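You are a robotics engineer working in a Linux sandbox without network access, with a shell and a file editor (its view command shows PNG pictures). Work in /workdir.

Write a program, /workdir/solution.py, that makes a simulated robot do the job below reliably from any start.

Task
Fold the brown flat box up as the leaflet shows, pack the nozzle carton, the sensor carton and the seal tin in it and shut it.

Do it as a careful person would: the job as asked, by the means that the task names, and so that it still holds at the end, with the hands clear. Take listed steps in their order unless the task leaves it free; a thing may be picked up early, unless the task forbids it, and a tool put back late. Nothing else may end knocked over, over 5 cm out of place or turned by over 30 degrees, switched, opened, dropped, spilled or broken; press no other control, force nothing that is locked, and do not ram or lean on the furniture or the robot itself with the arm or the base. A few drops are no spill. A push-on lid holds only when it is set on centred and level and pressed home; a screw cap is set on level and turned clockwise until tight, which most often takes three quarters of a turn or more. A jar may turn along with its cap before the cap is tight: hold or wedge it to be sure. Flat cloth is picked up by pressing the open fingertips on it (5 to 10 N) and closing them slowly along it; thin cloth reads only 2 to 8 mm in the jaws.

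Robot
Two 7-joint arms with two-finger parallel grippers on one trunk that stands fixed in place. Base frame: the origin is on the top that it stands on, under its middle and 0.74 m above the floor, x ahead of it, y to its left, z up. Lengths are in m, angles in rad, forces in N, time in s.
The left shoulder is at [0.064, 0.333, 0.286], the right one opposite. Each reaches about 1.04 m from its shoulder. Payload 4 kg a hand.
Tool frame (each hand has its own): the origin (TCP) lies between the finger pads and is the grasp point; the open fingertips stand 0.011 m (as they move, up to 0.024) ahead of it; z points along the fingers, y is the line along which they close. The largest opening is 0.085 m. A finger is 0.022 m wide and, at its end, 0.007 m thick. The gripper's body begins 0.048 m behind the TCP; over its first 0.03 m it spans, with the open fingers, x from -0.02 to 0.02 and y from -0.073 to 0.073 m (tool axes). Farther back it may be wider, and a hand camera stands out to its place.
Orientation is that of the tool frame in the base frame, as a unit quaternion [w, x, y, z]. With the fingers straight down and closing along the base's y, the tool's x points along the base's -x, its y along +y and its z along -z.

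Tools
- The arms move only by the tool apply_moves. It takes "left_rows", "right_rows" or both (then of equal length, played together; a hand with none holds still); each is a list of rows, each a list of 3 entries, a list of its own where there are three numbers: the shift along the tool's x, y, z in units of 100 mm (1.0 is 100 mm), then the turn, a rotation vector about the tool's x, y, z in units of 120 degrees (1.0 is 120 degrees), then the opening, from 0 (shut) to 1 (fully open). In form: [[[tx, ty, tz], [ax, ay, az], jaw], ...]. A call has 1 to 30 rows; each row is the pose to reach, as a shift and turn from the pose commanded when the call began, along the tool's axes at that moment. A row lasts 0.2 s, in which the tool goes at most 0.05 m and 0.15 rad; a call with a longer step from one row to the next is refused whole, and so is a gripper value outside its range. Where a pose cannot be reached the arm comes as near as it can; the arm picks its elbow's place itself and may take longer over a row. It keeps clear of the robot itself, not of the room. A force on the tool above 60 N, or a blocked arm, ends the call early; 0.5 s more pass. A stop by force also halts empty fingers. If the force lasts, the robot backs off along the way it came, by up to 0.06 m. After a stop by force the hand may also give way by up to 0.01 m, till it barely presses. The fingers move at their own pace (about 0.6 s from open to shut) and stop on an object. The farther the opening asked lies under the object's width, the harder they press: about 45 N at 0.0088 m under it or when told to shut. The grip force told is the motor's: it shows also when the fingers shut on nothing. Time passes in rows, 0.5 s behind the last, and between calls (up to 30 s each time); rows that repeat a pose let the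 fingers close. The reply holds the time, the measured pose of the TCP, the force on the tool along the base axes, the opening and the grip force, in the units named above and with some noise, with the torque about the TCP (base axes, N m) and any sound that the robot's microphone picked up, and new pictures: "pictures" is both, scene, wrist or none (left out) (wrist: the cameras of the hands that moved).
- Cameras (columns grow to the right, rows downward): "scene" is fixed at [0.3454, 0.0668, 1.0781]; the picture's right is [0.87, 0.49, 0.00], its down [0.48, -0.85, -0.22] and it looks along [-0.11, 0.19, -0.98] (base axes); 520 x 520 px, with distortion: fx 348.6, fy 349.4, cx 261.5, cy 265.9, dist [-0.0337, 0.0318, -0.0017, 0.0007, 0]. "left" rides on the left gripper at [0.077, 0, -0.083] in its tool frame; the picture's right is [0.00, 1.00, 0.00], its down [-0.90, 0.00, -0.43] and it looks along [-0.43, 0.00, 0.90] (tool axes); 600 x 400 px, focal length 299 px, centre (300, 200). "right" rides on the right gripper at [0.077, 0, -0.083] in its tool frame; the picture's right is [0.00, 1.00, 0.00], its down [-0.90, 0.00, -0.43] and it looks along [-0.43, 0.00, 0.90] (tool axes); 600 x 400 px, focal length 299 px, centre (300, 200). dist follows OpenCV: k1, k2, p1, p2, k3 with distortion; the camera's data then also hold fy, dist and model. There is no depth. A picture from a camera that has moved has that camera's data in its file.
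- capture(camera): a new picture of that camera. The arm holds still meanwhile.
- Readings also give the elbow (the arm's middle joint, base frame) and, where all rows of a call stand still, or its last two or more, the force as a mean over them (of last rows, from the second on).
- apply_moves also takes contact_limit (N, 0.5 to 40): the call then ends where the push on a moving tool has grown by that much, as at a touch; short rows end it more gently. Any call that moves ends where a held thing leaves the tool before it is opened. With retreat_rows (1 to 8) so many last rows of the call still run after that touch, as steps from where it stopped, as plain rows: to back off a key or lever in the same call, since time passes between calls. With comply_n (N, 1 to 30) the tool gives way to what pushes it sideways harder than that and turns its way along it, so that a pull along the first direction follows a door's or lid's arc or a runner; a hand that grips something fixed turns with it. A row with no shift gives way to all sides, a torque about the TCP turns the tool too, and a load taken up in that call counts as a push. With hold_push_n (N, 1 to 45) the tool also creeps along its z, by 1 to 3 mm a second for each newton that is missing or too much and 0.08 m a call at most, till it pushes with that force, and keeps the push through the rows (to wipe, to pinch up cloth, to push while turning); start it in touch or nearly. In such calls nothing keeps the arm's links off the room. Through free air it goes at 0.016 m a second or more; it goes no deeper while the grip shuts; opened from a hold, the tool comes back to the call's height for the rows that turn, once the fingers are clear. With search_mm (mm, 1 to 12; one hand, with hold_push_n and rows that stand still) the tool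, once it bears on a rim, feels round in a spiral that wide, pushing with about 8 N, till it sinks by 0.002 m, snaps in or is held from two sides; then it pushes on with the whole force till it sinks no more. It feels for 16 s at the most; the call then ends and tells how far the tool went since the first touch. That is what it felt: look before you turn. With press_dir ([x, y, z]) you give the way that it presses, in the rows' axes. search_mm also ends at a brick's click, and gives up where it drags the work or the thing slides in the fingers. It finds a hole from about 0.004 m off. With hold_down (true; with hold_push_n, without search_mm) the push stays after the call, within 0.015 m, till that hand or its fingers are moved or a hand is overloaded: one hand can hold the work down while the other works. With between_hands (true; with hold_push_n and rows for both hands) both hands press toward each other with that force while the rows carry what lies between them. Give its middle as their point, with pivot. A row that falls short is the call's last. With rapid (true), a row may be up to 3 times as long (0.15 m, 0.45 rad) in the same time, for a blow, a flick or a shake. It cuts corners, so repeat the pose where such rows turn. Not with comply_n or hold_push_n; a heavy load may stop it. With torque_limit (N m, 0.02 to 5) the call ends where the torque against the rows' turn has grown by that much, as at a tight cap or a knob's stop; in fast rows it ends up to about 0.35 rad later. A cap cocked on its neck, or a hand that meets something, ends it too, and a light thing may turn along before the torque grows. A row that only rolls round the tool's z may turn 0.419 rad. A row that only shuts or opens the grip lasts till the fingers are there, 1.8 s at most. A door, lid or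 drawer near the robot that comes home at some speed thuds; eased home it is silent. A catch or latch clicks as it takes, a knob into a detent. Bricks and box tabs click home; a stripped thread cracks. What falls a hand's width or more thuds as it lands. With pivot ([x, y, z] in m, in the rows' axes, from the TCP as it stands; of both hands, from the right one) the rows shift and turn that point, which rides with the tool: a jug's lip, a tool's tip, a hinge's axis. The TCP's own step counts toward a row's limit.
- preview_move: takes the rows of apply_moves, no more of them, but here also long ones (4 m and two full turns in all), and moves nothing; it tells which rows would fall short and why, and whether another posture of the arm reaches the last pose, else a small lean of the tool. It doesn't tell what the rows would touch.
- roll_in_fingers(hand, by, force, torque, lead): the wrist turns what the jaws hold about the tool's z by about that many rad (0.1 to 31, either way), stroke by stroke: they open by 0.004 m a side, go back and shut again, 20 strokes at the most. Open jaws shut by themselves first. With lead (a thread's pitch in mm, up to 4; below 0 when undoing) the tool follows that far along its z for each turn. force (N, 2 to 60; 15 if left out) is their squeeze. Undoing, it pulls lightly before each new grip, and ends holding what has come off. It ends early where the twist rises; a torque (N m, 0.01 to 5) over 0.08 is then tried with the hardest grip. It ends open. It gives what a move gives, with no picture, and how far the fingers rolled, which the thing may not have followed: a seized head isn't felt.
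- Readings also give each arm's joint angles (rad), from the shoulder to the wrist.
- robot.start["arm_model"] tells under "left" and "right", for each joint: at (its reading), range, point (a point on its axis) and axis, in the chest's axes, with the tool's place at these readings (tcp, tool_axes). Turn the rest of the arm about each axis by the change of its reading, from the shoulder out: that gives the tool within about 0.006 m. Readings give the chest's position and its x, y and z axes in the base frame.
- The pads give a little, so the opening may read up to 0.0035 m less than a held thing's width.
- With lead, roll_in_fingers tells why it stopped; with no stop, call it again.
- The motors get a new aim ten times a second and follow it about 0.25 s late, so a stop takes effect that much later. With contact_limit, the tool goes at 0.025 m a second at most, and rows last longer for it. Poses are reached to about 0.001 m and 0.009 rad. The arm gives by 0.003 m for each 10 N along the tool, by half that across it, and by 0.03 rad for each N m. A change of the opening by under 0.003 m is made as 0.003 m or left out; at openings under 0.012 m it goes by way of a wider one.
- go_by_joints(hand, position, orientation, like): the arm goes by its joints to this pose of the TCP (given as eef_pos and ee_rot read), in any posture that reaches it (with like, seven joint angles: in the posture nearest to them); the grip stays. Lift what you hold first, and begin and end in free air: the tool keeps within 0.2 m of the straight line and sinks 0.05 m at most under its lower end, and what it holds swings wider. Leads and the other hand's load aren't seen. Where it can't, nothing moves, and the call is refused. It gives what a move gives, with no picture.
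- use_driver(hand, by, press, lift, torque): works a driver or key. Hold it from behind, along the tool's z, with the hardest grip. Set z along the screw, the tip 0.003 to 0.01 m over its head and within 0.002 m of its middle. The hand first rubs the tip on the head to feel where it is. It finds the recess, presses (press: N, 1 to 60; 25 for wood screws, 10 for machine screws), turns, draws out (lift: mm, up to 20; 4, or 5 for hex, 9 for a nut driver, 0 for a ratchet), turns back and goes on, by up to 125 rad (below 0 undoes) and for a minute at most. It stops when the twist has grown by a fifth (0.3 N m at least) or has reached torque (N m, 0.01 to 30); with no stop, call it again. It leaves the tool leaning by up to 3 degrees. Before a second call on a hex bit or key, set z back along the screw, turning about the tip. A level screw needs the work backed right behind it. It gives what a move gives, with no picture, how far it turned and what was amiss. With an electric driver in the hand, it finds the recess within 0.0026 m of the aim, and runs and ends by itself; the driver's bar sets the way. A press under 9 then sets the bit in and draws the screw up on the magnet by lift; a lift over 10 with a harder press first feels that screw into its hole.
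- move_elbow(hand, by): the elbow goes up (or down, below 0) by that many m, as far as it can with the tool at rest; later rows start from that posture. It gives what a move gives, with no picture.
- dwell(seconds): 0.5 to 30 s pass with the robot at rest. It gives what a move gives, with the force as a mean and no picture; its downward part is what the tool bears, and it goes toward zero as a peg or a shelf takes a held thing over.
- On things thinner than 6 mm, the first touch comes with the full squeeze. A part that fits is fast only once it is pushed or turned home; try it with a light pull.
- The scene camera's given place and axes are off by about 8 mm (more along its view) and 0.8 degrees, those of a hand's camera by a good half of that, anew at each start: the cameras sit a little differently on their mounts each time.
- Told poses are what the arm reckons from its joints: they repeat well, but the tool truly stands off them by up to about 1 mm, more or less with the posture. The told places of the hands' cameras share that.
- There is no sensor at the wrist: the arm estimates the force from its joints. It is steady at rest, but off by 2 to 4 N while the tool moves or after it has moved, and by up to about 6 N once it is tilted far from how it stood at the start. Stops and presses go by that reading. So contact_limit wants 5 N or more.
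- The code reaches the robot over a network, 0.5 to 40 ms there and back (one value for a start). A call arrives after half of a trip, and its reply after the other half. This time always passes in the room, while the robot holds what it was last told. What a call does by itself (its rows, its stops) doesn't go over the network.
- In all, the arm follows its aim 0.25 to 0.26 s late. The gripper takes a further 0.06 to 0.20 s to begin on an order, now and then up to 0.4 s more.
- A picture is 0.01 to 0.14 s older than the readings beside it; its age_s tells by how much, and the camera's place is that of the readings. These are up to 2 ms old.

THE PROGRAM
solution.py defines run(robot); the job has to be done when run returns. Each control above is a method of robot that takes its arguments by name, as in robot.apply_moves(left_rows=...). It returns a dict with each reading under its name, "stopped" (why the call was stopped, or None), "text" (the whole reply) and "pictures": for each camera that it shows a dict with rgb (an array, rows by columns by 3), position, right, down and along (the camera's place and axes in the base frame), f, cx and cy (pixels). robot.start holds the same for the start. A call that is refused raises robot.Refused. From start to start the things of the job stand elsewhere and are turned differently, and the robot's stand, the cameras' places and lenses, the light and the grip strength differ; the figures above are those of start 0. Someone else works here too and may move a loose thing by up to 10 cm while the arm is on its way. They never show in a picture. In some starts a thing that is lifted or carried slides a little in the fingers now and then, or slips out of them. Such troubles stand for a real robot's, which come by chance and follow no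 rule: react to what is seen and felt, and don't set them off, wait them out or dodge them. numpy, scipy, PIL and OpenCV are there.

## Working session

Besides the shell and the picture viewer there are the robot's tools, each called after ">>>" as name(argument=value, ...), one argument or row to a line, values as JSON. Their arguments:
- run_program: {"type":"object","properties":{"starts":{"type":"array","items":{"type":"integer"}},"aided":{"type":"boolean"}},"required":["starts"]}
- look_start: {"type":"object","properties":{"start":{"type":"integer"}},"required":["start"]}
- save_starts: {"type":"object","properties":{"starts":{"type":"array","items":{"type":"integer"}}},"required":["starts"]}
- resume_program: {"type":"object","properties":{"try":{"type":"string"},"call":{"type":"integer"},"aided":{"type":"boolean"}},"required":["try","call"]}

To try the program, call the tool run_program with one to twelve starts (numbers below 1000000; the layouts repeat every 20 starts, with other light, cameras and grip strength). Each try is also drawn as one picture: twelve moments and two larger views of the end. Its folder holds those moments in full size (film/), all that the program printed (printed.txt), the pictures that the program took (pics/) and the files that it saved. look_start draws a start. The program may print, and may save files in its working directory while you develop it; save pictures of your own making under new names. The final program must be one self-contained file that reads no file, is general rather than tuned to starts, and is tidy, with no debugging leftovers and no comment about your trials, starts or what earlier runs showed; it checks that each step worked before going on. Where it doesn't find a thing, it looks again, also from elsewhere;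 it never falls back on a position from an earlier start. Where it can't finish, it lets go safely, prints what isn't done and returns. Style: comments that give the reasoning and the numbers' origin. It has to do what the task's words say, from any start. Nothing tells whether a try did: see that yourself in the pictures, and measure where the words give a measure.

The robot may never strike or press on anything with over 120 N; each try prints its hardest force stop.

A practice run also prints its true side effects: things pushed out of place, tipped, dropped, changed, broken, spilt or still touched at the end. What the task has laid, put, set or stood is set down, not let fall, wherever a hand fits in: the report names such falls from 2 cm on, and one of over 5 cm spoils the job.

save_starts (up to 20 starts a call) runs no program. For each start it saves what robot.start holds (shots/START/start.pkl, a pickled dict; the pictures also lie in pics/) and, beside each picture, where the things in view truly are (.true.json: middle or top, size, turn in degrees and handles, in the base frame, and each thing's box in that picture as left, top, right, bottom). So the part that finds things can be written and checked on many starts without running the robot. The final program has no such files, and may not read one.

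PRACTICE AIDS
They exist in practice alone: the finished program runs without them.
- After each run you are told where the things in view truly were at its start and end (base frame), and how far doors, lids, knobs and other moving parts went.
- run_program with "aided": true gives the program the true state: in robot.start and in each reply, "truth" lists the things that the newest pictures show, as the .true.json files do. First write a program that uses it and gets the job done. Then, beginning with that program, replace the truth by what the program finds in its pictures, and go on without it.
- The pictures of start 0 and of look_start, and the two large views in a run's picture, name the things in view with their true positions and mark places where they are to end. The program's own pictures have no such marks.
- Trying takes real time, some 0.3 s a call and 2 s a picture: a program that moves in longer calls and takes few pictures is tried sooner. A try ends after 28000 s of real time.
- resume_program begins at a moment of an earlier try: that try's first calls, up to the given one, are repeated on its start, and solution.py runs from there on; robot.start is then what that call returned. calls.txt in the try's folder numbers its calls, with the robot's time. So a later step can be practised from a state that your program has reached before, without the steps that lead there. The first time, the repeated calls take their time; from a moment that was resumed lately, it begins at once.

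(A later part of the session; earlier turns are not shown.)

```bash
s=s.replace("def sightings(view, name, room, floor=0.0):","def sightings(view, name, room, near=None):")
s=s.replace("    level, found = floor + ITEM_HEIGHT / 2, []\n","    found = []\n").replace("view.on_level(middle, level)","view.on_level(middle, ITEM_HEIGHT / 2)").replace("floor + ITEM_HEIGHT","ITEM_HEIGHT")
s=s.replace('''            continue
        patch =''','''            continue
        if near is not None and np.hypot(*(seed - near)[:2]) > 0.15:
            continue
        patch =''')
s=s.replace("        return self.match(field, points, weights, yaws)\n","""        place, score = self.match(field, points, weights, yaws)
        return place if score > 0.4 else (2, 0, 0)
""")
open('/workdir/src/b_sight.py','w').write(s)
EOF
cat > dev/layouts.py <<'EOF'
# dev only: rough bench / leaflet per layout for the offline mock
BENCH = {0:(-.372,.312,-.41,.814),10:(-.268,.412,-.806,.422),11:(-.468,.214,-.406,.814),12:(-.1,.58,-.806,.418),13:(-.276,.408,-.41,.814),16:(-.052,.632,-.754,.466),3:(-.052,.632,-.758,.466),5:(-.052,.632,-.562,.662),7:(-.1,.584,-.81,.418),
 1:(-.052,.632,-.758,.466),2:(-.33,.358,-.61,.61),4:(-.052,.632,-.65,.57),6:(-.052,.632,-.56,.66),8:(-.052,.632,-.76,.46),9:(-.06,.63,-.65,.6),14:(-.06,.63,-.76,.46),15:(-.27,.41,-.41,.81),17:(-.052,.632,-.65,.58),18:(-.052,.632,-.7,.5),19:(-.052,.632,-.7,.5)}
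LEAF = {0:(-.118,.198,3.141),10:(-.016,-.307,3.09),11:(-.196,.204,3.438),13:(-.013,.274,3.077),2:(-.0715,-.068,3.159),15:(-.015,.26,3.2)}
EXTRA = {2:{'sensor carton':(0.25,0.52,0.5)},5:{'seal tin':(0.166,0.499,0)},12:{'nozzle carton':(0.005,0.18,-2.93),'seal tin':(0.108,0.132,0)}}
EOF
cat > dev/tplan.py <<'EOF'
import sys, time; sys.path.insert(0,'/workdir/dev')
for f in ('a_geometry','b_sight','c_plan','d_job'): exec(open(f'/workdir/src/{f}.py').read())
exec(open('/workdir/dev/aided.py').read().split('def view_pose')[0])
import mock; from layouts import *
class Dry(Job):
    def look(self, moving=()):
        self.box_views()
    def view(self, hand):
        self.robot.shots += 1
        class V: eye = self.arms.p[hand] + self.arms.R[hand] @ LENS
        return V
    def note_item(self, *a): return True
    def hold_down(self, hand, stroke, force=28): self.hover(hand, stroke); self.arms.follow(hand, *self.in_world(stroke))
    def lift(self, hand, stroke, outward): self.arms.follow(hand, *self.in_world(stroke))
    def fold(self, name, plan):
        self.out.append('%s(%s%.0f)' % (name.replace('front ', 'f').replace('back ', 'b'), plan.hand[0], plan.score * 1000)); super().fold(name, plan)
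        a = self.angles
        if name in SIDES: a[name] = 91; a['front ear' + name[-1]] = a['back ear' + name[-1]] = -41
        elif name in EARS: a[name] = 85
        elif name in FRONT_EDGES: a['front'] = 23
        elif name == 'inner': a.update(front=90, top=79, inner=100)
        elif name in WINGS: a[name] = 94
        elif name == 'flap': a[name] = 60
        elif name == 'back': a[name] = 22
        else: a.update(back=88, lid=93, flap=87)
    def slide(self, plan, end):
        self.out.append('SLIDE[%.0f %.0f %.0f|%s%.0f]' % (end[0] * 1000, end[1] * 1000, np.degrees(wrap(2 * end[2]) / 2), plan.hand[0], plan.score * 1000)); super().slide(plan, end)
        for n in self.inbox: self.room.items[n] = self.slot(n, end)
    def carry(self, name, plan):
        self.out.append('%s%s(%s%.0f)' % (name[:4].upper(), '' if floor_at(self.place, self.angles, plan.target) else '>[%.0f %.0f]' % tuple(plan.target[:2] * 1000), plan.hand[0], plan.score * 1000))
        self.arms.opening = lambda h: ITEMS[name][1]; super().carry(name, plan)
        if self.packed(name): self.inbox.append(name)
route0 = Arms.route
def route(self, hand, a, b, gap):
    r = route0(self, hand, a, b, gap)
    if r[0] < -0.003 and a[0][2] > 0.3: job.out.append('!route%.0f' % (r[0] * 1000))
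    return r
Arms.route = route
for n in [int(a) for a in sys.argv[1:]] or range(20):
    fold_for.cache_clear(); roll_for.cache_clear()
    robot = mock.Mock(n); job = Dry(robot); job.out = []; job.inbox = []; t = time.time()
    job.place, _, items, leaf = read_truth(robot.start)
    job.room.items = {**items, **{k: np.array(v) for k, v in EXTRA.get(n, {}).items()}}; job.room.leaflet = LEAF.get(n, leaf); job.room.bench = BENCH[n]
    for h in HANDS: job.arms.p[h], job.arms.R[h] = from_polar(h, [0.4 * np.sign(SHOULDER[h][1]), .33, HIGH, 0, 0, 0])
    for h in HANDS:
        robot.r[h + '_eef_pos'] = job.arms.p[h]; x, y, z, w = Rotation.from_matrix(job.arms.R[h]).as_quat(); robot.r[h + '_ee_rot'] = [w, x, y, z]
    job.arms.balls = lambda h: arm_balls(h, job.arms.p[h], job.arms.R[h], job.arms.gap[h])
    p0 = job.place
    try:
        for i in range(45):
            names, later = job.due()
            if not names: break
            job.step(names, later)
    except (GiveUp, Snag) as e: job.out.append('*** ' + str(e))
    print(n, '[%.0f %.0f %.0f]' % (p0[0] * 1000, p0[1] * 1000, np.degrees(p0[2])), ' '.join(job.out), '| sim %.0f cpu %.0f pics %d' % (robot.r['time'], time.time() - t, robot.shots), flush=True)
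EOF
export OMP_NUM_THREADS=1; (timeout 550 python3 dev/tplan.py 0 1 2 3 4 5 6 7 8 9 > /tmp/a.txt 2>&1 &  timeout 550 python3 dev/tplan.py 10 11 12 13 14 15 16 17 18 19 > /tmp/b.txt 2>&1; wait); cat /tmp/a.txt /tmp/b.txt
```

```text
0 [106 165 18] side+(l12) SLIDE[230 150 0|r20] side-(r14) bear+(l18) fear-(r17) fear+(r15) SLIDE[215 100 14|l20] bear-(r13) front+(r9) inner(r11) SEAL>[-80 -140](l20) SLIDE[215 0 -14|l20] flap(l16) wing-(r11) wing+(l11) SLIDE[215 0 0|l20] NOZZ(l2) SENS(l5) SEAL(l6) back(l9) lid(l7) | sim 724 cpu 57 pics 46
1 [157 -115 172] side-(r9) SLIDE[215 -125 0|l20] side+(l14) fear-(l15) bear-(r11) fear+(l10) SLIDE[260 -100 -14|l20] bear+(r14) front+(l7) inner(l18) flap(r11) NOZZ>[400 180](r17) SLIDE[125 100 14|r20] wing-(r16) wing+(l15) SLIDE[140 100 0|r20] NOZZ(r2) SENS(r5) SEAL(r6) SLIDE[275 100 0|r20] back(r17) lid(r5) | sim 793 cpu 71 pics 48
2 [218 -82 -4] side-(l-4) SLIDE[245 -75 0|l20] side+(l17) fear+(r20) bear+(l18) bear-(l16) fear-(r13) front+(r10) inner(r16) wing-(r15) flap(l14) SLIDE[260 -75 0|l20] wing+(l16) SLIDE[260 -75 0|l20] NOZZ(r-1) SENS(l5) SEAL(l6) back(l12) lid(l6) | sim 714 cpu 111 pics 43
3 [183 -46 158] side-(r15) SLIDE[275 25 -14|l20] side+(l15) bear+(r20) fear-(l18) fear+(l16) bear-(r12) front-(l10) inner(l20) wing+(l14) flap(r11) SLIDE[290 75 -28|r20] wing-(r17) SLIDE[290 75 0|r20] NOZZ(r2) SENS(r3) SEAL(r6) back(r17) lid(r9) | sim 743 cpu 35 pics 43
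4 [154 76 -179] side-(l-2) SLIDE[185 125 -28|l20] side+(r13) bear-(r18) fear-(l9) bear+(r8) SLIDE[200 50 -14|r20] fear+(l10) NOZZ>[400 340](r14) NOZZ>[400 340](l20) NOZZ>[400 340](l20) NOZZ>[400 340](l20) NOZZ>[400 340](l20) NOZZ>[400 340](l20) NOZZ>[400 340](l20) NOZZ>[400 340](l20) NOZZ>[400 340](l20) NOZZ>[400 340](l20) NOZZ>[400 340](l20) NOZZ>[400 340](l20) NOZZ>[400 340](l20) NOZZ>[400 340](l20) NOZZ>[400 340](l20) NOZZ>[400 340](l20) NOZZ>[400 340](l20) NOZZ>[400 340](l20) NOZZ>[400 340](l20) NOZZ>[400 340](l20) NOZZ>[400 340](l20) NOZZ>[400 340](l20) NOZZ>[400 340](l20) NOZZ>[400 340](l20) NOZZ>[400 340](l20) NOZZ>[400 340](l20) NOZZ>[400 340](l20) NOZZ>[400 340](l20) NOZZ>[400 340](l20) NOZZ>[400 340](l20) NOZZ>[400 340](l20) NOZZ>[400 340](l20) NOZZ>[400 340](l20) NOZZ>[400 340](l20) NOZZ>[400 340](l20) NOZZ>[400 340](l20) NOZZ>[400 340](l20) | sim 799 cpu 163 pics 53
10 [235 -313 -15] side+(r-5) SLIDE[275 -225 -28|r17] side-(l12) bear-(l18) fear+(r17) bear+(r15) fear-(l6) SENS>[-80 140](r20) SLIDE[275 -300 14|r20] front+(r10) inner(r16) wing+(l15) wing-(l14) flap(l12) SLIDE[275 -300 0|r20] NOZZ(r-0) SENS(r4) SLIDE[305 -125 0|r20] SEAL(r4) back(l18) lid(l7) | sim 726 cpu 170 pics 46
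11 [35 154 -5] side+(r1) SLIDE[35 150 -14|r20] side-(r6) !route-8 !route-20 bear+(l7) SLIDE[65 300 -28|r5] fear+(r10) fear-(r7) SLIDE[95 125 28|r12] bear-(r17) front+(l9) SLIDE[125 125 14|r20] inner(r9) SEAL>[-80 -140](l20) SLIDE[140 -50 0|r20] wing-(r15) wing+(l13) SLIDE[110 -75 -28|l20] flap(l16) SLIDE[140 -75 0|l20] NOZZ(l-0) SENS(l5) SEAL(l6) SLIDE[140 -175 0|l20] back(l-5) SLIDE[140 0 0|l20] lid(l-1) | sim 981 cpu 33 pics 56
12 [72 -149 174] side-(r9) SEAL>[400 140](r20) SLIDE[275 200 -28|l10] side+(r10) bear-(r19) bear+(r18) fear-(l17) fear+(l10) front-(l7) inner(l19) flap(l13) !route-27 !route-11 SLIDE[215 300 0|l6] wing-(l17) wing+(r8) SLIDE[215 250 0|r16] NOZZ(r2) SENS(r4) SEAL(r6) back(r16) SLIDE[215 -50 0|l2] lid(r11) | sim 810 cpu 35 pics 46
13 [228 67 17] side+(l17) SLIDE[290 50 -14|l20] side-(l17) fear+(r20) fear-(r20) bear+(l20) bear-(l16) front+(r10) inner(r15) flap(l17) wing-(r8) SLIDE[305 0 14|l20] wing+(l16) SLIDE[305 0 0|l20] NOZZ(l2) SENS(l5) SEAL(r4) back(l17) lid(l14) | sim 705 cpu 64 pics 43
14 [183 -18 172] side-(l11) SLIDE[260 25 -28|l20] side+(r14) fear-(l20) bear-(r20) bear+(r18) fear+(l14) front-(l10) inner(l20) SLIDE[305 250 -14|l20] flap(r17) wing+(r14) wing-(l13) SLIDE[305 200 -14|l20] NOZZ(r2) SENS(r4) SEAL(r6) back(r20) SLIDE[275 -75 0|r20] lid(r16) | sim 743 cpu 46 pics 45
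15 [229 128 8] side+(l17) side-(r9) bear+(l18) fear+(l15) fear-(r15) SLIDE[290 75 0|l20] bear-(l16) front+(r10) inner(r18) flap(l14) wing-(r8) SLIDE[305 0 14|l20] wing+(l16) SLIDE[305 0 0|l20] NOZZ(l2) SENS(l5) SEAL(l6) back(l17) lid(l14) | sim 702 cpu 46 pics 43
16 [161 -41 -179] side-(r10) NOZZ>[400 220](l8) SLIDE[245 25 -28|l18] side+(r14) fear-(l20) bear+(r15) fear+(l12) SLIDE[200 50 -28|r20] bear-(r20) front-(l10) inner(l17) wing-(r8) SLIDE[185 100 0|r20] flap(r12) wing+(l5) SLIDE[185 100 0|r20] NOZZ(l2) SENS(r4) SEAL(r6) back(r6) SLIDE[215 -50 0|r18] lid(r11) | sim 820 cpu 38 pics 48
17 [171 70 167] side-(l17) SLIDE[245 -50 14|l20] side+(l13) fear-(l20) fear+(l15) bear+(r12) bear-(r9) front-(l10) inner(l13) flap(r16) wing+(l8) SLIDE[185 75 0|l20] wing-(r17) SLIDE[185 75 0|r20] NOZZ(l2) SLIDE[185 75 0|r20] SENS(r-5) SEAL(l4) back(r6) SLIDE[305 -75 0|r20] lid(r19) | sim 782 cpu 40 pics 47
18 [142 131 -173] side-(r-23) SENS>[400 -260](r17) SLIDE[215 -125 0|r20] side+(l14) fear-(l15) fear+(l12) bear-(r7) SLIDE[215 -75 -14|l20] bear+(r15) front+(l6) inner(l14) SLIDE[215 25 0|l20] wing+(l14) flap(r13) wing-(r9) SLIDE[215 25 0|l20] NOZZ(l2) SENS(r5) SEAL(l4) back(r9) lid(r6) | sim 772 cpu 67 pics 46
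```

```bash
cd /workdir; ls; ls src dev; wc -l src/* dev/*.py; cat mk.sh
```

```text
dev
mk.sh
pics
runs
shots
solution.py
src
src_old1
start0
dev:
aided.py
base.py
kin0.py
layouts.py
lib.py
lidlib.py
maps.py
mock.py
ortho.py
sheet.py
shotsheet.py
survey1.py
t1.py
t10.py
t11.py
t12.py
t13.py
t14.py
t15.py
t16.py
t17.py
t18.py
t19.py
t2.py
t20.py
t3.py
t4.py
t5.py
t6.py
t7.py
t8.py
t9.py
titems.py
tplan.py
tsurvey.py

src:
a_geometry.py
b_sight.py
c_plan.py
d_job.py
   377 src/a_geometry.py
   291 src/b_sight.py
   556 src/c_plan.py
   373 src/d_job.py
   105 dev/aided.py
   153 dev/base.py
    37 dev/kin0.py
     5 dev/layouts.py
     4 dev/lib.py
    36 dev/lidlib.py
    14 dev/maps.py
    33 dev/mock.py
    27 dev/ortho.py
     9 dev/sheet.py
    11 dev/shotsheet.py
    33 dev/survey1.py
    15 dev/t1.py
    21 dev/t10.py
    10 dev/t11.py
     7 dev/t12.py
     8 dev/t13.py
     8 dev/t14.py
     3 dev/t15.py
    11 dev/t16.py
    19 dev/t17.py
    35 dev/t18.py
    22 dev/t19.py
    19 dev/t2.py
    41 dev/t20.py
    18 dev/t3.py
    20 dev/t4.py
    51 dev/t5.py
    34 dev/t6.py
    34 dev/t7.py
    23 dev/t8.py
    12 dev/t9.py
    17 dev/titems.py
    55 dev/tplan.py
    20 dev/tsurvey.py
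  2567 total
#!/bin/sh
cd /workdir && cat src/a_geometry.py src/c_plan.py src/d_job.py dev/aided.py "$@" > solution.py
```

```bash
cd /workdir; cat src/a_geometry.py
```

```text
import re
from collections import Counter, namedtuple
from functools import lru_cache
from itertools import combinations, product

import cv2
import numpy as np
from scipy.optimize import least_squares, minimize
from scipy.spatial import cKDTree
from scipy.spatial.transform import Rotation

rad = np.radians
X, Y, Z = np.eye(3)


class Snag(Exception):
    """A step did not go as planned; the hands back off and it is tried again."""


class GiveUp(Exception):
    """The job cannot be finished."""


def unit(v):
    v = np.asarray(v, float)
    return v / np.maximum(np.linalg.norm(v, axis=-1, keepdims=True), 1e-12)


def rot(vector):
    return cv2.Rodrigues(np.asarray(vector, float))[0]


def rot_vector(R):
    return Rotation.from_matrix(R).as_rotvec()


def wrap(angle):
    return (angle + np.pi) % (2 * np.pi) - np.pi


def heading(angle):
    return np.array([np.cos(angle), np.sin(angle), 0.0])


def placed(place, points):
    """Points given in the frame of a thing that lies at place = (x, y, yaw)."""
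    return np.asarray(points) @ rot(Z * place[2]).T + [place[0], place[1], 0]


def unplaced(place, points):
    return (np.asarray(points) - [place[0], place[1], 0]) @ rot(Z * place[2])


def downward(camera_side, lean_x=0.0, lean_y=0.0):
    """Fingers down, the tool's x along camera_side, the wrist leant toward its x and y (degrees)."""
    x = unit(camera_side)
    return np.column_stack([x, np.cross(-Z, x), -Z]) @ rot(-Y * rad(lean_x)) @ rot(X * rad(lean_y))


# ---------------------------------------------------------------------------------------------
# The blank. Its frame has the origin under the middle of the base, +y toward the lid. The
# outline and the creases are measured from straight-down pictures of the flat blank.
# ---------------------------------------------------------------------------------------------

CARD = 0.003  # thickness; the creases turn about its middle
Panel = namedtuple("Panel", "parent crease outward outline")


def _panels():
    def mirrored(half):
        return half + [(-x, y) for x, y in half[::-1]]

    def panel(parent, crease, outward, outline, side=1):
        flip = np.array([side, 1, 1])
        points = np.array([(x, y, 0) for x, y in outline[::side]]) / 1000 * flip + Z * CARD / 2
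        return Panel(parent, np.array([*crease, 0]) / 1000 * flip + Z * CARD / 2, outward * flip, points)

    # In mm, each outline counter-clockwise.
    panels = {
        "base": panel(None, (0, 0), Y, mirrored([(86.5, -81.5), (86.5, 81.5)])),
        "front": panel("base", (0, -81.5), -Y, mirrored([(87.7, -130.7), (87.7, -81.5)])),
        "top": panel("front", (0, -130.7), -Y, mirrored([(84, -137.3), (84, -130.7)])),
        "inner": panel("top", (0, -137.3), -Y, mirrored(
            [(30.5, -184.4), (31, -187.6), (63.5, -187.6), (64, -184.4), (80.6, -184.4), (83.6, -137.3)])),
        "back": panel("base", (0, 81.5), Y, mirrored([(86.5, 81.5), (86.5, 130.7)])),
        "lid": panel("back", (0, 130.7), Y, mirrored([(83, 130.7), (83, 283.7)])),
        "flap": panel("lid", (0, 283.7), Y, mirrored([(77.5, 283.7), (66, 325.6)])),
    }
    for side, tag in ((1, "+"), (-1, "-")):
        panels["side" + tag] = panel(
            "base", (86.5, 0), X, [(86.5, -78), (135.7, -78), (135.7, 78), (86.5, 78)], side)
        panels["front ear" + tag] = panel(
            "side" + tag, (112, -78), -Y, [(89.5, -138.3), (123.5, -138.3), (134, -118), (134, -78), (89.5, -78)], side)
        panels["back ear" + tag] = panel(
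            "side" + tag, (112, 78), Y, [(89.5, 78), (134, 78), (134, 115.3), (123.8, 135.3), (89.5, 135.3)], side)
        panels["wing" + tag] = panel(
            "lid", (82, 207), X,
            [(82, 137), (95.3, 141.6), (111, 158.6), (123.3, 183.3), (123.3, 262.7), (82, 277.6)], side)
    return panels


PANELS = _panels()
SIGN = {"+": 1, "-": -1}


def panel_frames(angles):
    """For each panel the turn and shift that take it from the flat blank to the given folds (degrees)."""
    frames = {}
    for name, panel in PANELS.items():
        if panel.parent is None:
            frames[name] = np.eye(3), np.zeros(3)
            continue
        R, t = frames[panel.parent]
        fold = rot(np.cross(panel.outward, Z) * rad(angles.get(name, 0)))
        frames[name] = R @ fold, R @ (panel.crease - fold @ panel.crease) + t
    return frames


def along_outline(outline, spacing):
    """Evenly spread points on a closed outline, and the direction of the outline at each."""
    points, directions = [], []
    for a, b in zip(outline, np.roll(outline, -1, axis=0)):
        count = max(1, round(np.linalg.norm(b - a) / spacing))
        points += [a + (b - a) * (i + 0.5) / count for i in range(count)]
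        directions += [unit(b - a)] * count
    return np.array(points), np.array(directions)


RIMS = {name: np.vstack([along_outline(panel.outline, 0.012)[0], panel.outline]) for name, panel in PANELS.items()}


def card_points(angles, without=()):
    """Points on the rims of all panels, in the box's frame."""
    return np.vstack([RIMS[name] @ R.T + t for name, (R, t) in panel_frames(angles).items() if name not in without])


def raised(points):
    return points[points[:, 2] > 0.008]


ITEM_HEIGHT = 0.02
ITEMS = {"nozzle carton": (0.075, 0.044), "sensor carton": (0.085, 0.034), "seal tin": (0.051, 0.051)}


# ---------------------------------------------------------------------------------------------
# The robot
# ---------------------------------------------------------------------------------------------

HANDS = ("left", "right")
OTHER = {"left": "right", "right": "left"}
SHOULDER = {"left": np.array([0.06, 0.33, 0.286]), "right": np.array([0.06, -0.33, 0.286])}
WRIST = 0.3095  # from the arm model: the wrist's axes cross this far behind the TCP
OPEN = 0.085
PAD = 0.011  # half a finger's width
FINGER = 0.007  # its thickness at the end
HIGH = 0.32  # TCP height for travel: the fingertips pass over the leaflet's top (0.265)
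SETTLING = 5  # s; a bent crease takes its set with a time constant of about 3 s


def tip(gap):
    """How far the fingertips stand ahead of the TCP: they swing on 57 mm links, from 0.011 to 0.024."""
    sine = gap / 2 / 0.05715 - 0.1028
    return 0.024 + 0.05715 * (np.sqrt(1 - sine ** 2) - 0.9947)


@lru_cache(None)
def tool_balls(gap):
    """The hand, its camera and the arm up to the wrist as balls (x, y, z, radius) in the tool frame."""
    half, end = gap / 2, tip(gap)
    balls = [(0, 0, -0.075, 0.040), (0, 0, -0.115, 0.043), (0.077, 0, -0.088, 0.031), (0.05, 0, -0.118, 0.028)]
    balls += [(0, 0, -back, 0.049) for back in (0.165, 0.215, 0.265, WRIST)]
    for s in (-1, 1):
        balls += [(0, s * (half + 0.002), end - 0.010, 0.011), (0, s * (half + 0.005), end - 0.030, 0.013),
                  (0, s * (half + 0.014), end - 0.053, 0.018), (0, s * (0.043 + 0.12 * gap), -0.062, 0.022),
                  (0.058, s * 0.02, -0.155, 0.033)]
    return np.array(balls)


def hand_balls(p, R, gap):
    balls = tool_balls(gap)
    return np.column_stack([p + balls[:, :3] @ R.T, balls[:, 3]])


def arm_balls(hand, p, R, gap, elbow=None):
    """The whole arm as balls in the base frame. Its links are 0.421 and 0.314 long; the elbow is up, unless given."""
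    shoulder, wrist = SHOULDER[hand], p - WRIST * R[:, 2]
    if elbow is None:
        way, span = unit(wrist - shoulder), np.linalg.norm(wrist - shoulder)
        along = (0.421 ** 2 - 0.314 ** 2 + span ** 2) / (2 * span)
        elbow = shoulder + along * way + np.sqrt(max(0.421 ** 2 - along ** 2, 0)) * unit(Z - way * way[2])
    links = np.vstack([np.linspace(wrist, elbow, 6)[1:], np.linspace(elbow, shoulder, 7)[1:]])
    return np.vstack([hand_balls(p, R, gap), np.column_stack([links, np.full(11, 0.05)])])


def ball_gap(a, b):
    return (np.linalg.norm(a[:, None, :3] - b[:, :3], axis=-1) - a[:, 3:] - b[:, 3]).min()


def to_polar(hand, p, R):
    """A pose as the arm sees it: bearing and reach of the wrist, height, lean, and roll from the bearing."""
    wrist = p - WRIST * R[:, 2] - SHOULDER[hand]
    bearing = np.arctan2(wrist[1], wrist[0])
    local = rot(-Z * bearing) @ R
    lean = unit(np.cross(-Z, local[:, 2])) * np.arccos(np.clip(-local[2, 2], -1, 1))
    x = rot(-lean) @ local[:, 0]
    return np.array([bearing, np.hypot(wrist[0], wrist[1]), p[2], lean[0], lean[1], np.arctan2(x[1], x[0])])


def from_polar(hand, polar):
    bearing, reach, height, lean_x, lean_y, roll = polar
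    R = rot(Z * bearing) @ rot([lean_x, lean_y, 0]) @ downward(heading(roll))
    p = SHOULDER[hand] + reach * heading(bearing) + WRIST * R[:, 2]
    return np.array([p[0], p[1], height]), R


class Arms:
    """Moves the hands through poses in the base frame, keeping track of what each was last told."""

    def __init__(self, robot, room):
        self.robot, self.room = robot, room
        self.reading = robot.start
        self.p, self.R, self.gap = {}, {}, {}
        self.clicks = 0
        for hand in HANDS:
            self.p[hand], self.R[hand] = self.measured(hand)
            self.gap[hand] = min(OPEN, self.opening(hand))

    def measured(self, hand):
        w, x, y, z = self.reading[hand + "_ee_rot"]
        return np.array(self.reading[hand + "_eef_pos"], float), Rotation.from_quat([x, y, z, w]).as_matrix()

    def force(self, hand):
        return np.array(self.reading[hand + "_contact_force"], float)

    def opening(self, hand):
        return self.reading[hand + "_finger_gap"]

    def give(self, hand):
        """The arm yields to a load by about 1 mm for 2 N, which tells the load better than the force reading."""
        return self.measured(hand)[0] - self.p[hand]

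    def balls(self, hand):
        return arm_balls(hand, self.p[hand], self.R[hand], self.gap[hand], self.reading[hand + "_elbow"])

    def rows(self, hand, poses):
        p0, R0 = self.p[hand], self.R[hand]
        return [[(R0.T @ (p - p0) / 0.1).tolist(), (rot_vector(R0.T @ R) / rad(120)).tolist(), float(gap / OPEN)]
                for p, R, gap in poses]

    def play(self, hand, poses, carrying=False, **options):
        """Goes through (p, R, gap) poses, one a row. Returns False if a contact limit ended the move."""
        while poses:
            batch, poses = poses[:30], poses[30:]
            try:
                self.reading = self.robot.apply_moves(**{hand + "_rows": self.rows(hand, batch)}, **options)
            except self.robot.Refused as refusal:
                raise Snag(f"a move was refused: {refusal}") from None
            self.p[hand], self.R[hand], self.gap[hand] = batch[-1]
            text, stopped = self.reading["text"], self.reading["stopped"]
            self.clicks += " ".join(re.findall(r"heard: (.*)", text)).count("click")
            if not stopped and "out of reach" not in text:
                continue
            self.p[hand], self.R[hand] = self.measured(hand)
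            row = re.search(r"row (\d+)", stopped or text)
            done = min(int(row.group(1)), len(batch)) if row else len(batch)
            self.gap[hand] = batch[done - 1][2]
            if stopped and "left the tool" in stopped and not carrying:
                # Card that was only pressed on counts as held; leaving it is meant.
                rest = batch[done - 1:] + poses
                poses = self.line(hand, *rest[0], step=0.02) + rest[1:]
            elif stopped and "contact_limit" in options and "passed its limit" not in stopped and "left the tool" not in stopped:
                return False
            else:
                raise Snag(stopped or f"the {hand} hand did not reach its pose")
        return True

    def line(self, hand, p, R=None, gap=None, step=0.04, start=None):
        """Poses on a straight line, within the 0.05 m and 0.15 rad that a row may go."""
        p0, R0, gap0 = start or (self.p[hand], self.R[hand], self.gap[hand])
        turn = rot_vector(R0.T @ (R0 if R is None else R))
        count = max(1, int(np.ceil(max(np.linalg.norm(p - p0) / step, np.linalg.norm(turn) / min(0.13, 5 * step)))))
        return [(p0 + (p - p0) * f, R0 @ rot(turn * f), gap0 if gap is None else gap)
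                for f in np.arange(1, count + 1) / count]

    def go(self, hand, p, R=None, gap=None, step=0.04, **options):
        return self.play(hand, self.line(hand, np.asarray(p, float), R, gap, step), **options)

    def follow(self, hand, ways, R, **options):
        """Goes through (point, gap, step) ways with the tool's orientation fixed. A step of 0 is a pause."""
        poses = []
        for p, gap, step in ways:
            poses += self.line(hand, p, R, gap, step or 0.04, poses[-1] if poses else None)
            if not step:
                if not self.play(hand, poses, **options):
                    return False
                poses = []
                self.insist(hand)
        return self.play(hand, poses, **options)

    def insist(self, hand):
        """Makes up for the arm's give, so that the hand truly is where it was sent, and lets the crease settle."""
        aim = self.p[hand]
        for _ in range(3):
            short = aim - self.measured(hand)[0]
            if np.linalg.norm(short) < 0.002 or np.linalg.norm(self.force(hand)) > 35:
                break
            self.go(hand, self.p[hand] + short, step=0.003)
        self.reading = self.robot.dwell(seconds=SETTLING)

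    def grip(self, hand, gap):
        self.play(hand, [(self.p[hand], self.R[hand], gap)])

    def rise(self, hand, height=HIGH, **options):
        x, y, z = self.p[hand]
        if z < height - 0.002:
            self.follow(hand, [(np.array([x, y, min(height, z + 0.03)]), None, 0.015),
                               (np.array([x, y, height]), None, 0.045)], None, **options)

    def route(self, hand, start, end, gap):
        """The least room on the best way from one pose to another, and its rows.

        It leads round the arm's own base, never rolling the camera past the shoulder, where the last
        joint ends. The robot does not keep its hands off each other or off the room, so bearing,
        reach and the hand's own turn are each timed early, evenly or late, whichever passes best."""
        a, b = to_polar(hand, *start), to_polar(hand, *end)
        other = self.balls(OTHER[hand])

        def poses(timing, count):
            f = np.arange(count + 1)[:, None] / count
            shares = np.hstack([f, np.minimum(2 * f, 1), np.maximum(2 * f - 1, 0)])
            polar = a + (b - a) * shares[:, [timing[0] % 3, timing[1], 0, *[timing[2]] * 3]]
            if timing[0] == 3:  # the wrist takes the chord, as far as the shoulder lets it
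                x, y, _ = ((1 - f) * a[1] * heading(a[0]) + f * b[1] * heading(b[0])).T
                polar[:, 0], polar[:, 1] = np.arctan2(y, x), np.maximum(np.hypot(x, y), min(a[1], b[1], 0.26))
            return [from_polar(hand, row) for row in polar]

        best = -1, None, None
        chords = [(3, 0, turn) for turn in range(3)] if abs(a[0] - b[0]) < 2.8 else []
        for timing in chords + list(product(range(3), repeat=3)):
            path = poses(timing, 16)
            balls = np.vstack([arm_balls(hand, *pose, gap) for pose in path[1:-1]])
            near = np.vstack([hand_balls(*pose, gap) for pose in path[1:-1]])
            room = min(ball_gap(balls, other) - 0.01, (self.room.hand_distance(near[:, :3]) - near[:, 3]).min())
            if room > best[0] + 0.002:
                best = room, timing, path
            if room > 0.025:
                break
        room, timing, path = best
        longest = max(max(np.linalg.norm(p1 - p0) / 0.045, np.linalg.norm(rot_vector(R0.T @ R1)) / 0.135)
                      for (p0, R0), (p1, R1) in zip(path, path[1:]))
        return room, [(*pose, gap) for pose in poses(timing, max(1, int(np.ceil(longest * 16))))[1:]]

    def swing(self, hand, p, R, gap=None):
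        self.rise(hand)
        self.play(hand, self.route(hand, (self.p[hand], self.R[hand]), (p, R), self.gap[hand] if gap is None else gap)[1])

    def make_way(self, hand, points):
        """Takes this hand up and out to its own side, the farther, the nearer the other comes with these points."""
        side = np.sign(SHOULDER[hand][1])
        bearing = np.interp((side * np.asarray(points)[..., 1]).max(), [-0.2, 0.05, 0.25], rad([-25, 10, 55]))
        now = to_polar(hand, self.p[hand], self.R[hand])
        self.rise(hand)
        if side * now[0] < bearing - 0.05:
            self.swing(hand, *from_polar(hand, [side * bearing, 0.31, HIGH, 0, 0, np.clip(now[5], -2.2, 2.2)]))

    def elbow_up(self, hand):
        """Takes the plain posture, with the whole arm in one upright plane."""
        polar = to_polar(hand, self.p[hand], self.R[hand])
        side = np.sign(SHOULDER[hand][1])
        x, y, z, w = Rotation.from_matrix(self.R[hand]).as_quat()
        like = [-side * polar[0], 0.1, 0, 1.7, 0, 1.3, -side * polar[5]]
        try:
            self.reading = self.robot.go_by_joints(hand=hand, position=self.p[hand].tolist(),
                                                   orientation=[float(v) for v in (w, x, y, z)],
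                                                   like=[float(v) for v in like])
        except self.robot.Refused as refusal:
            print(f"The {hand} arm keeps its posture: {refusal}")
```

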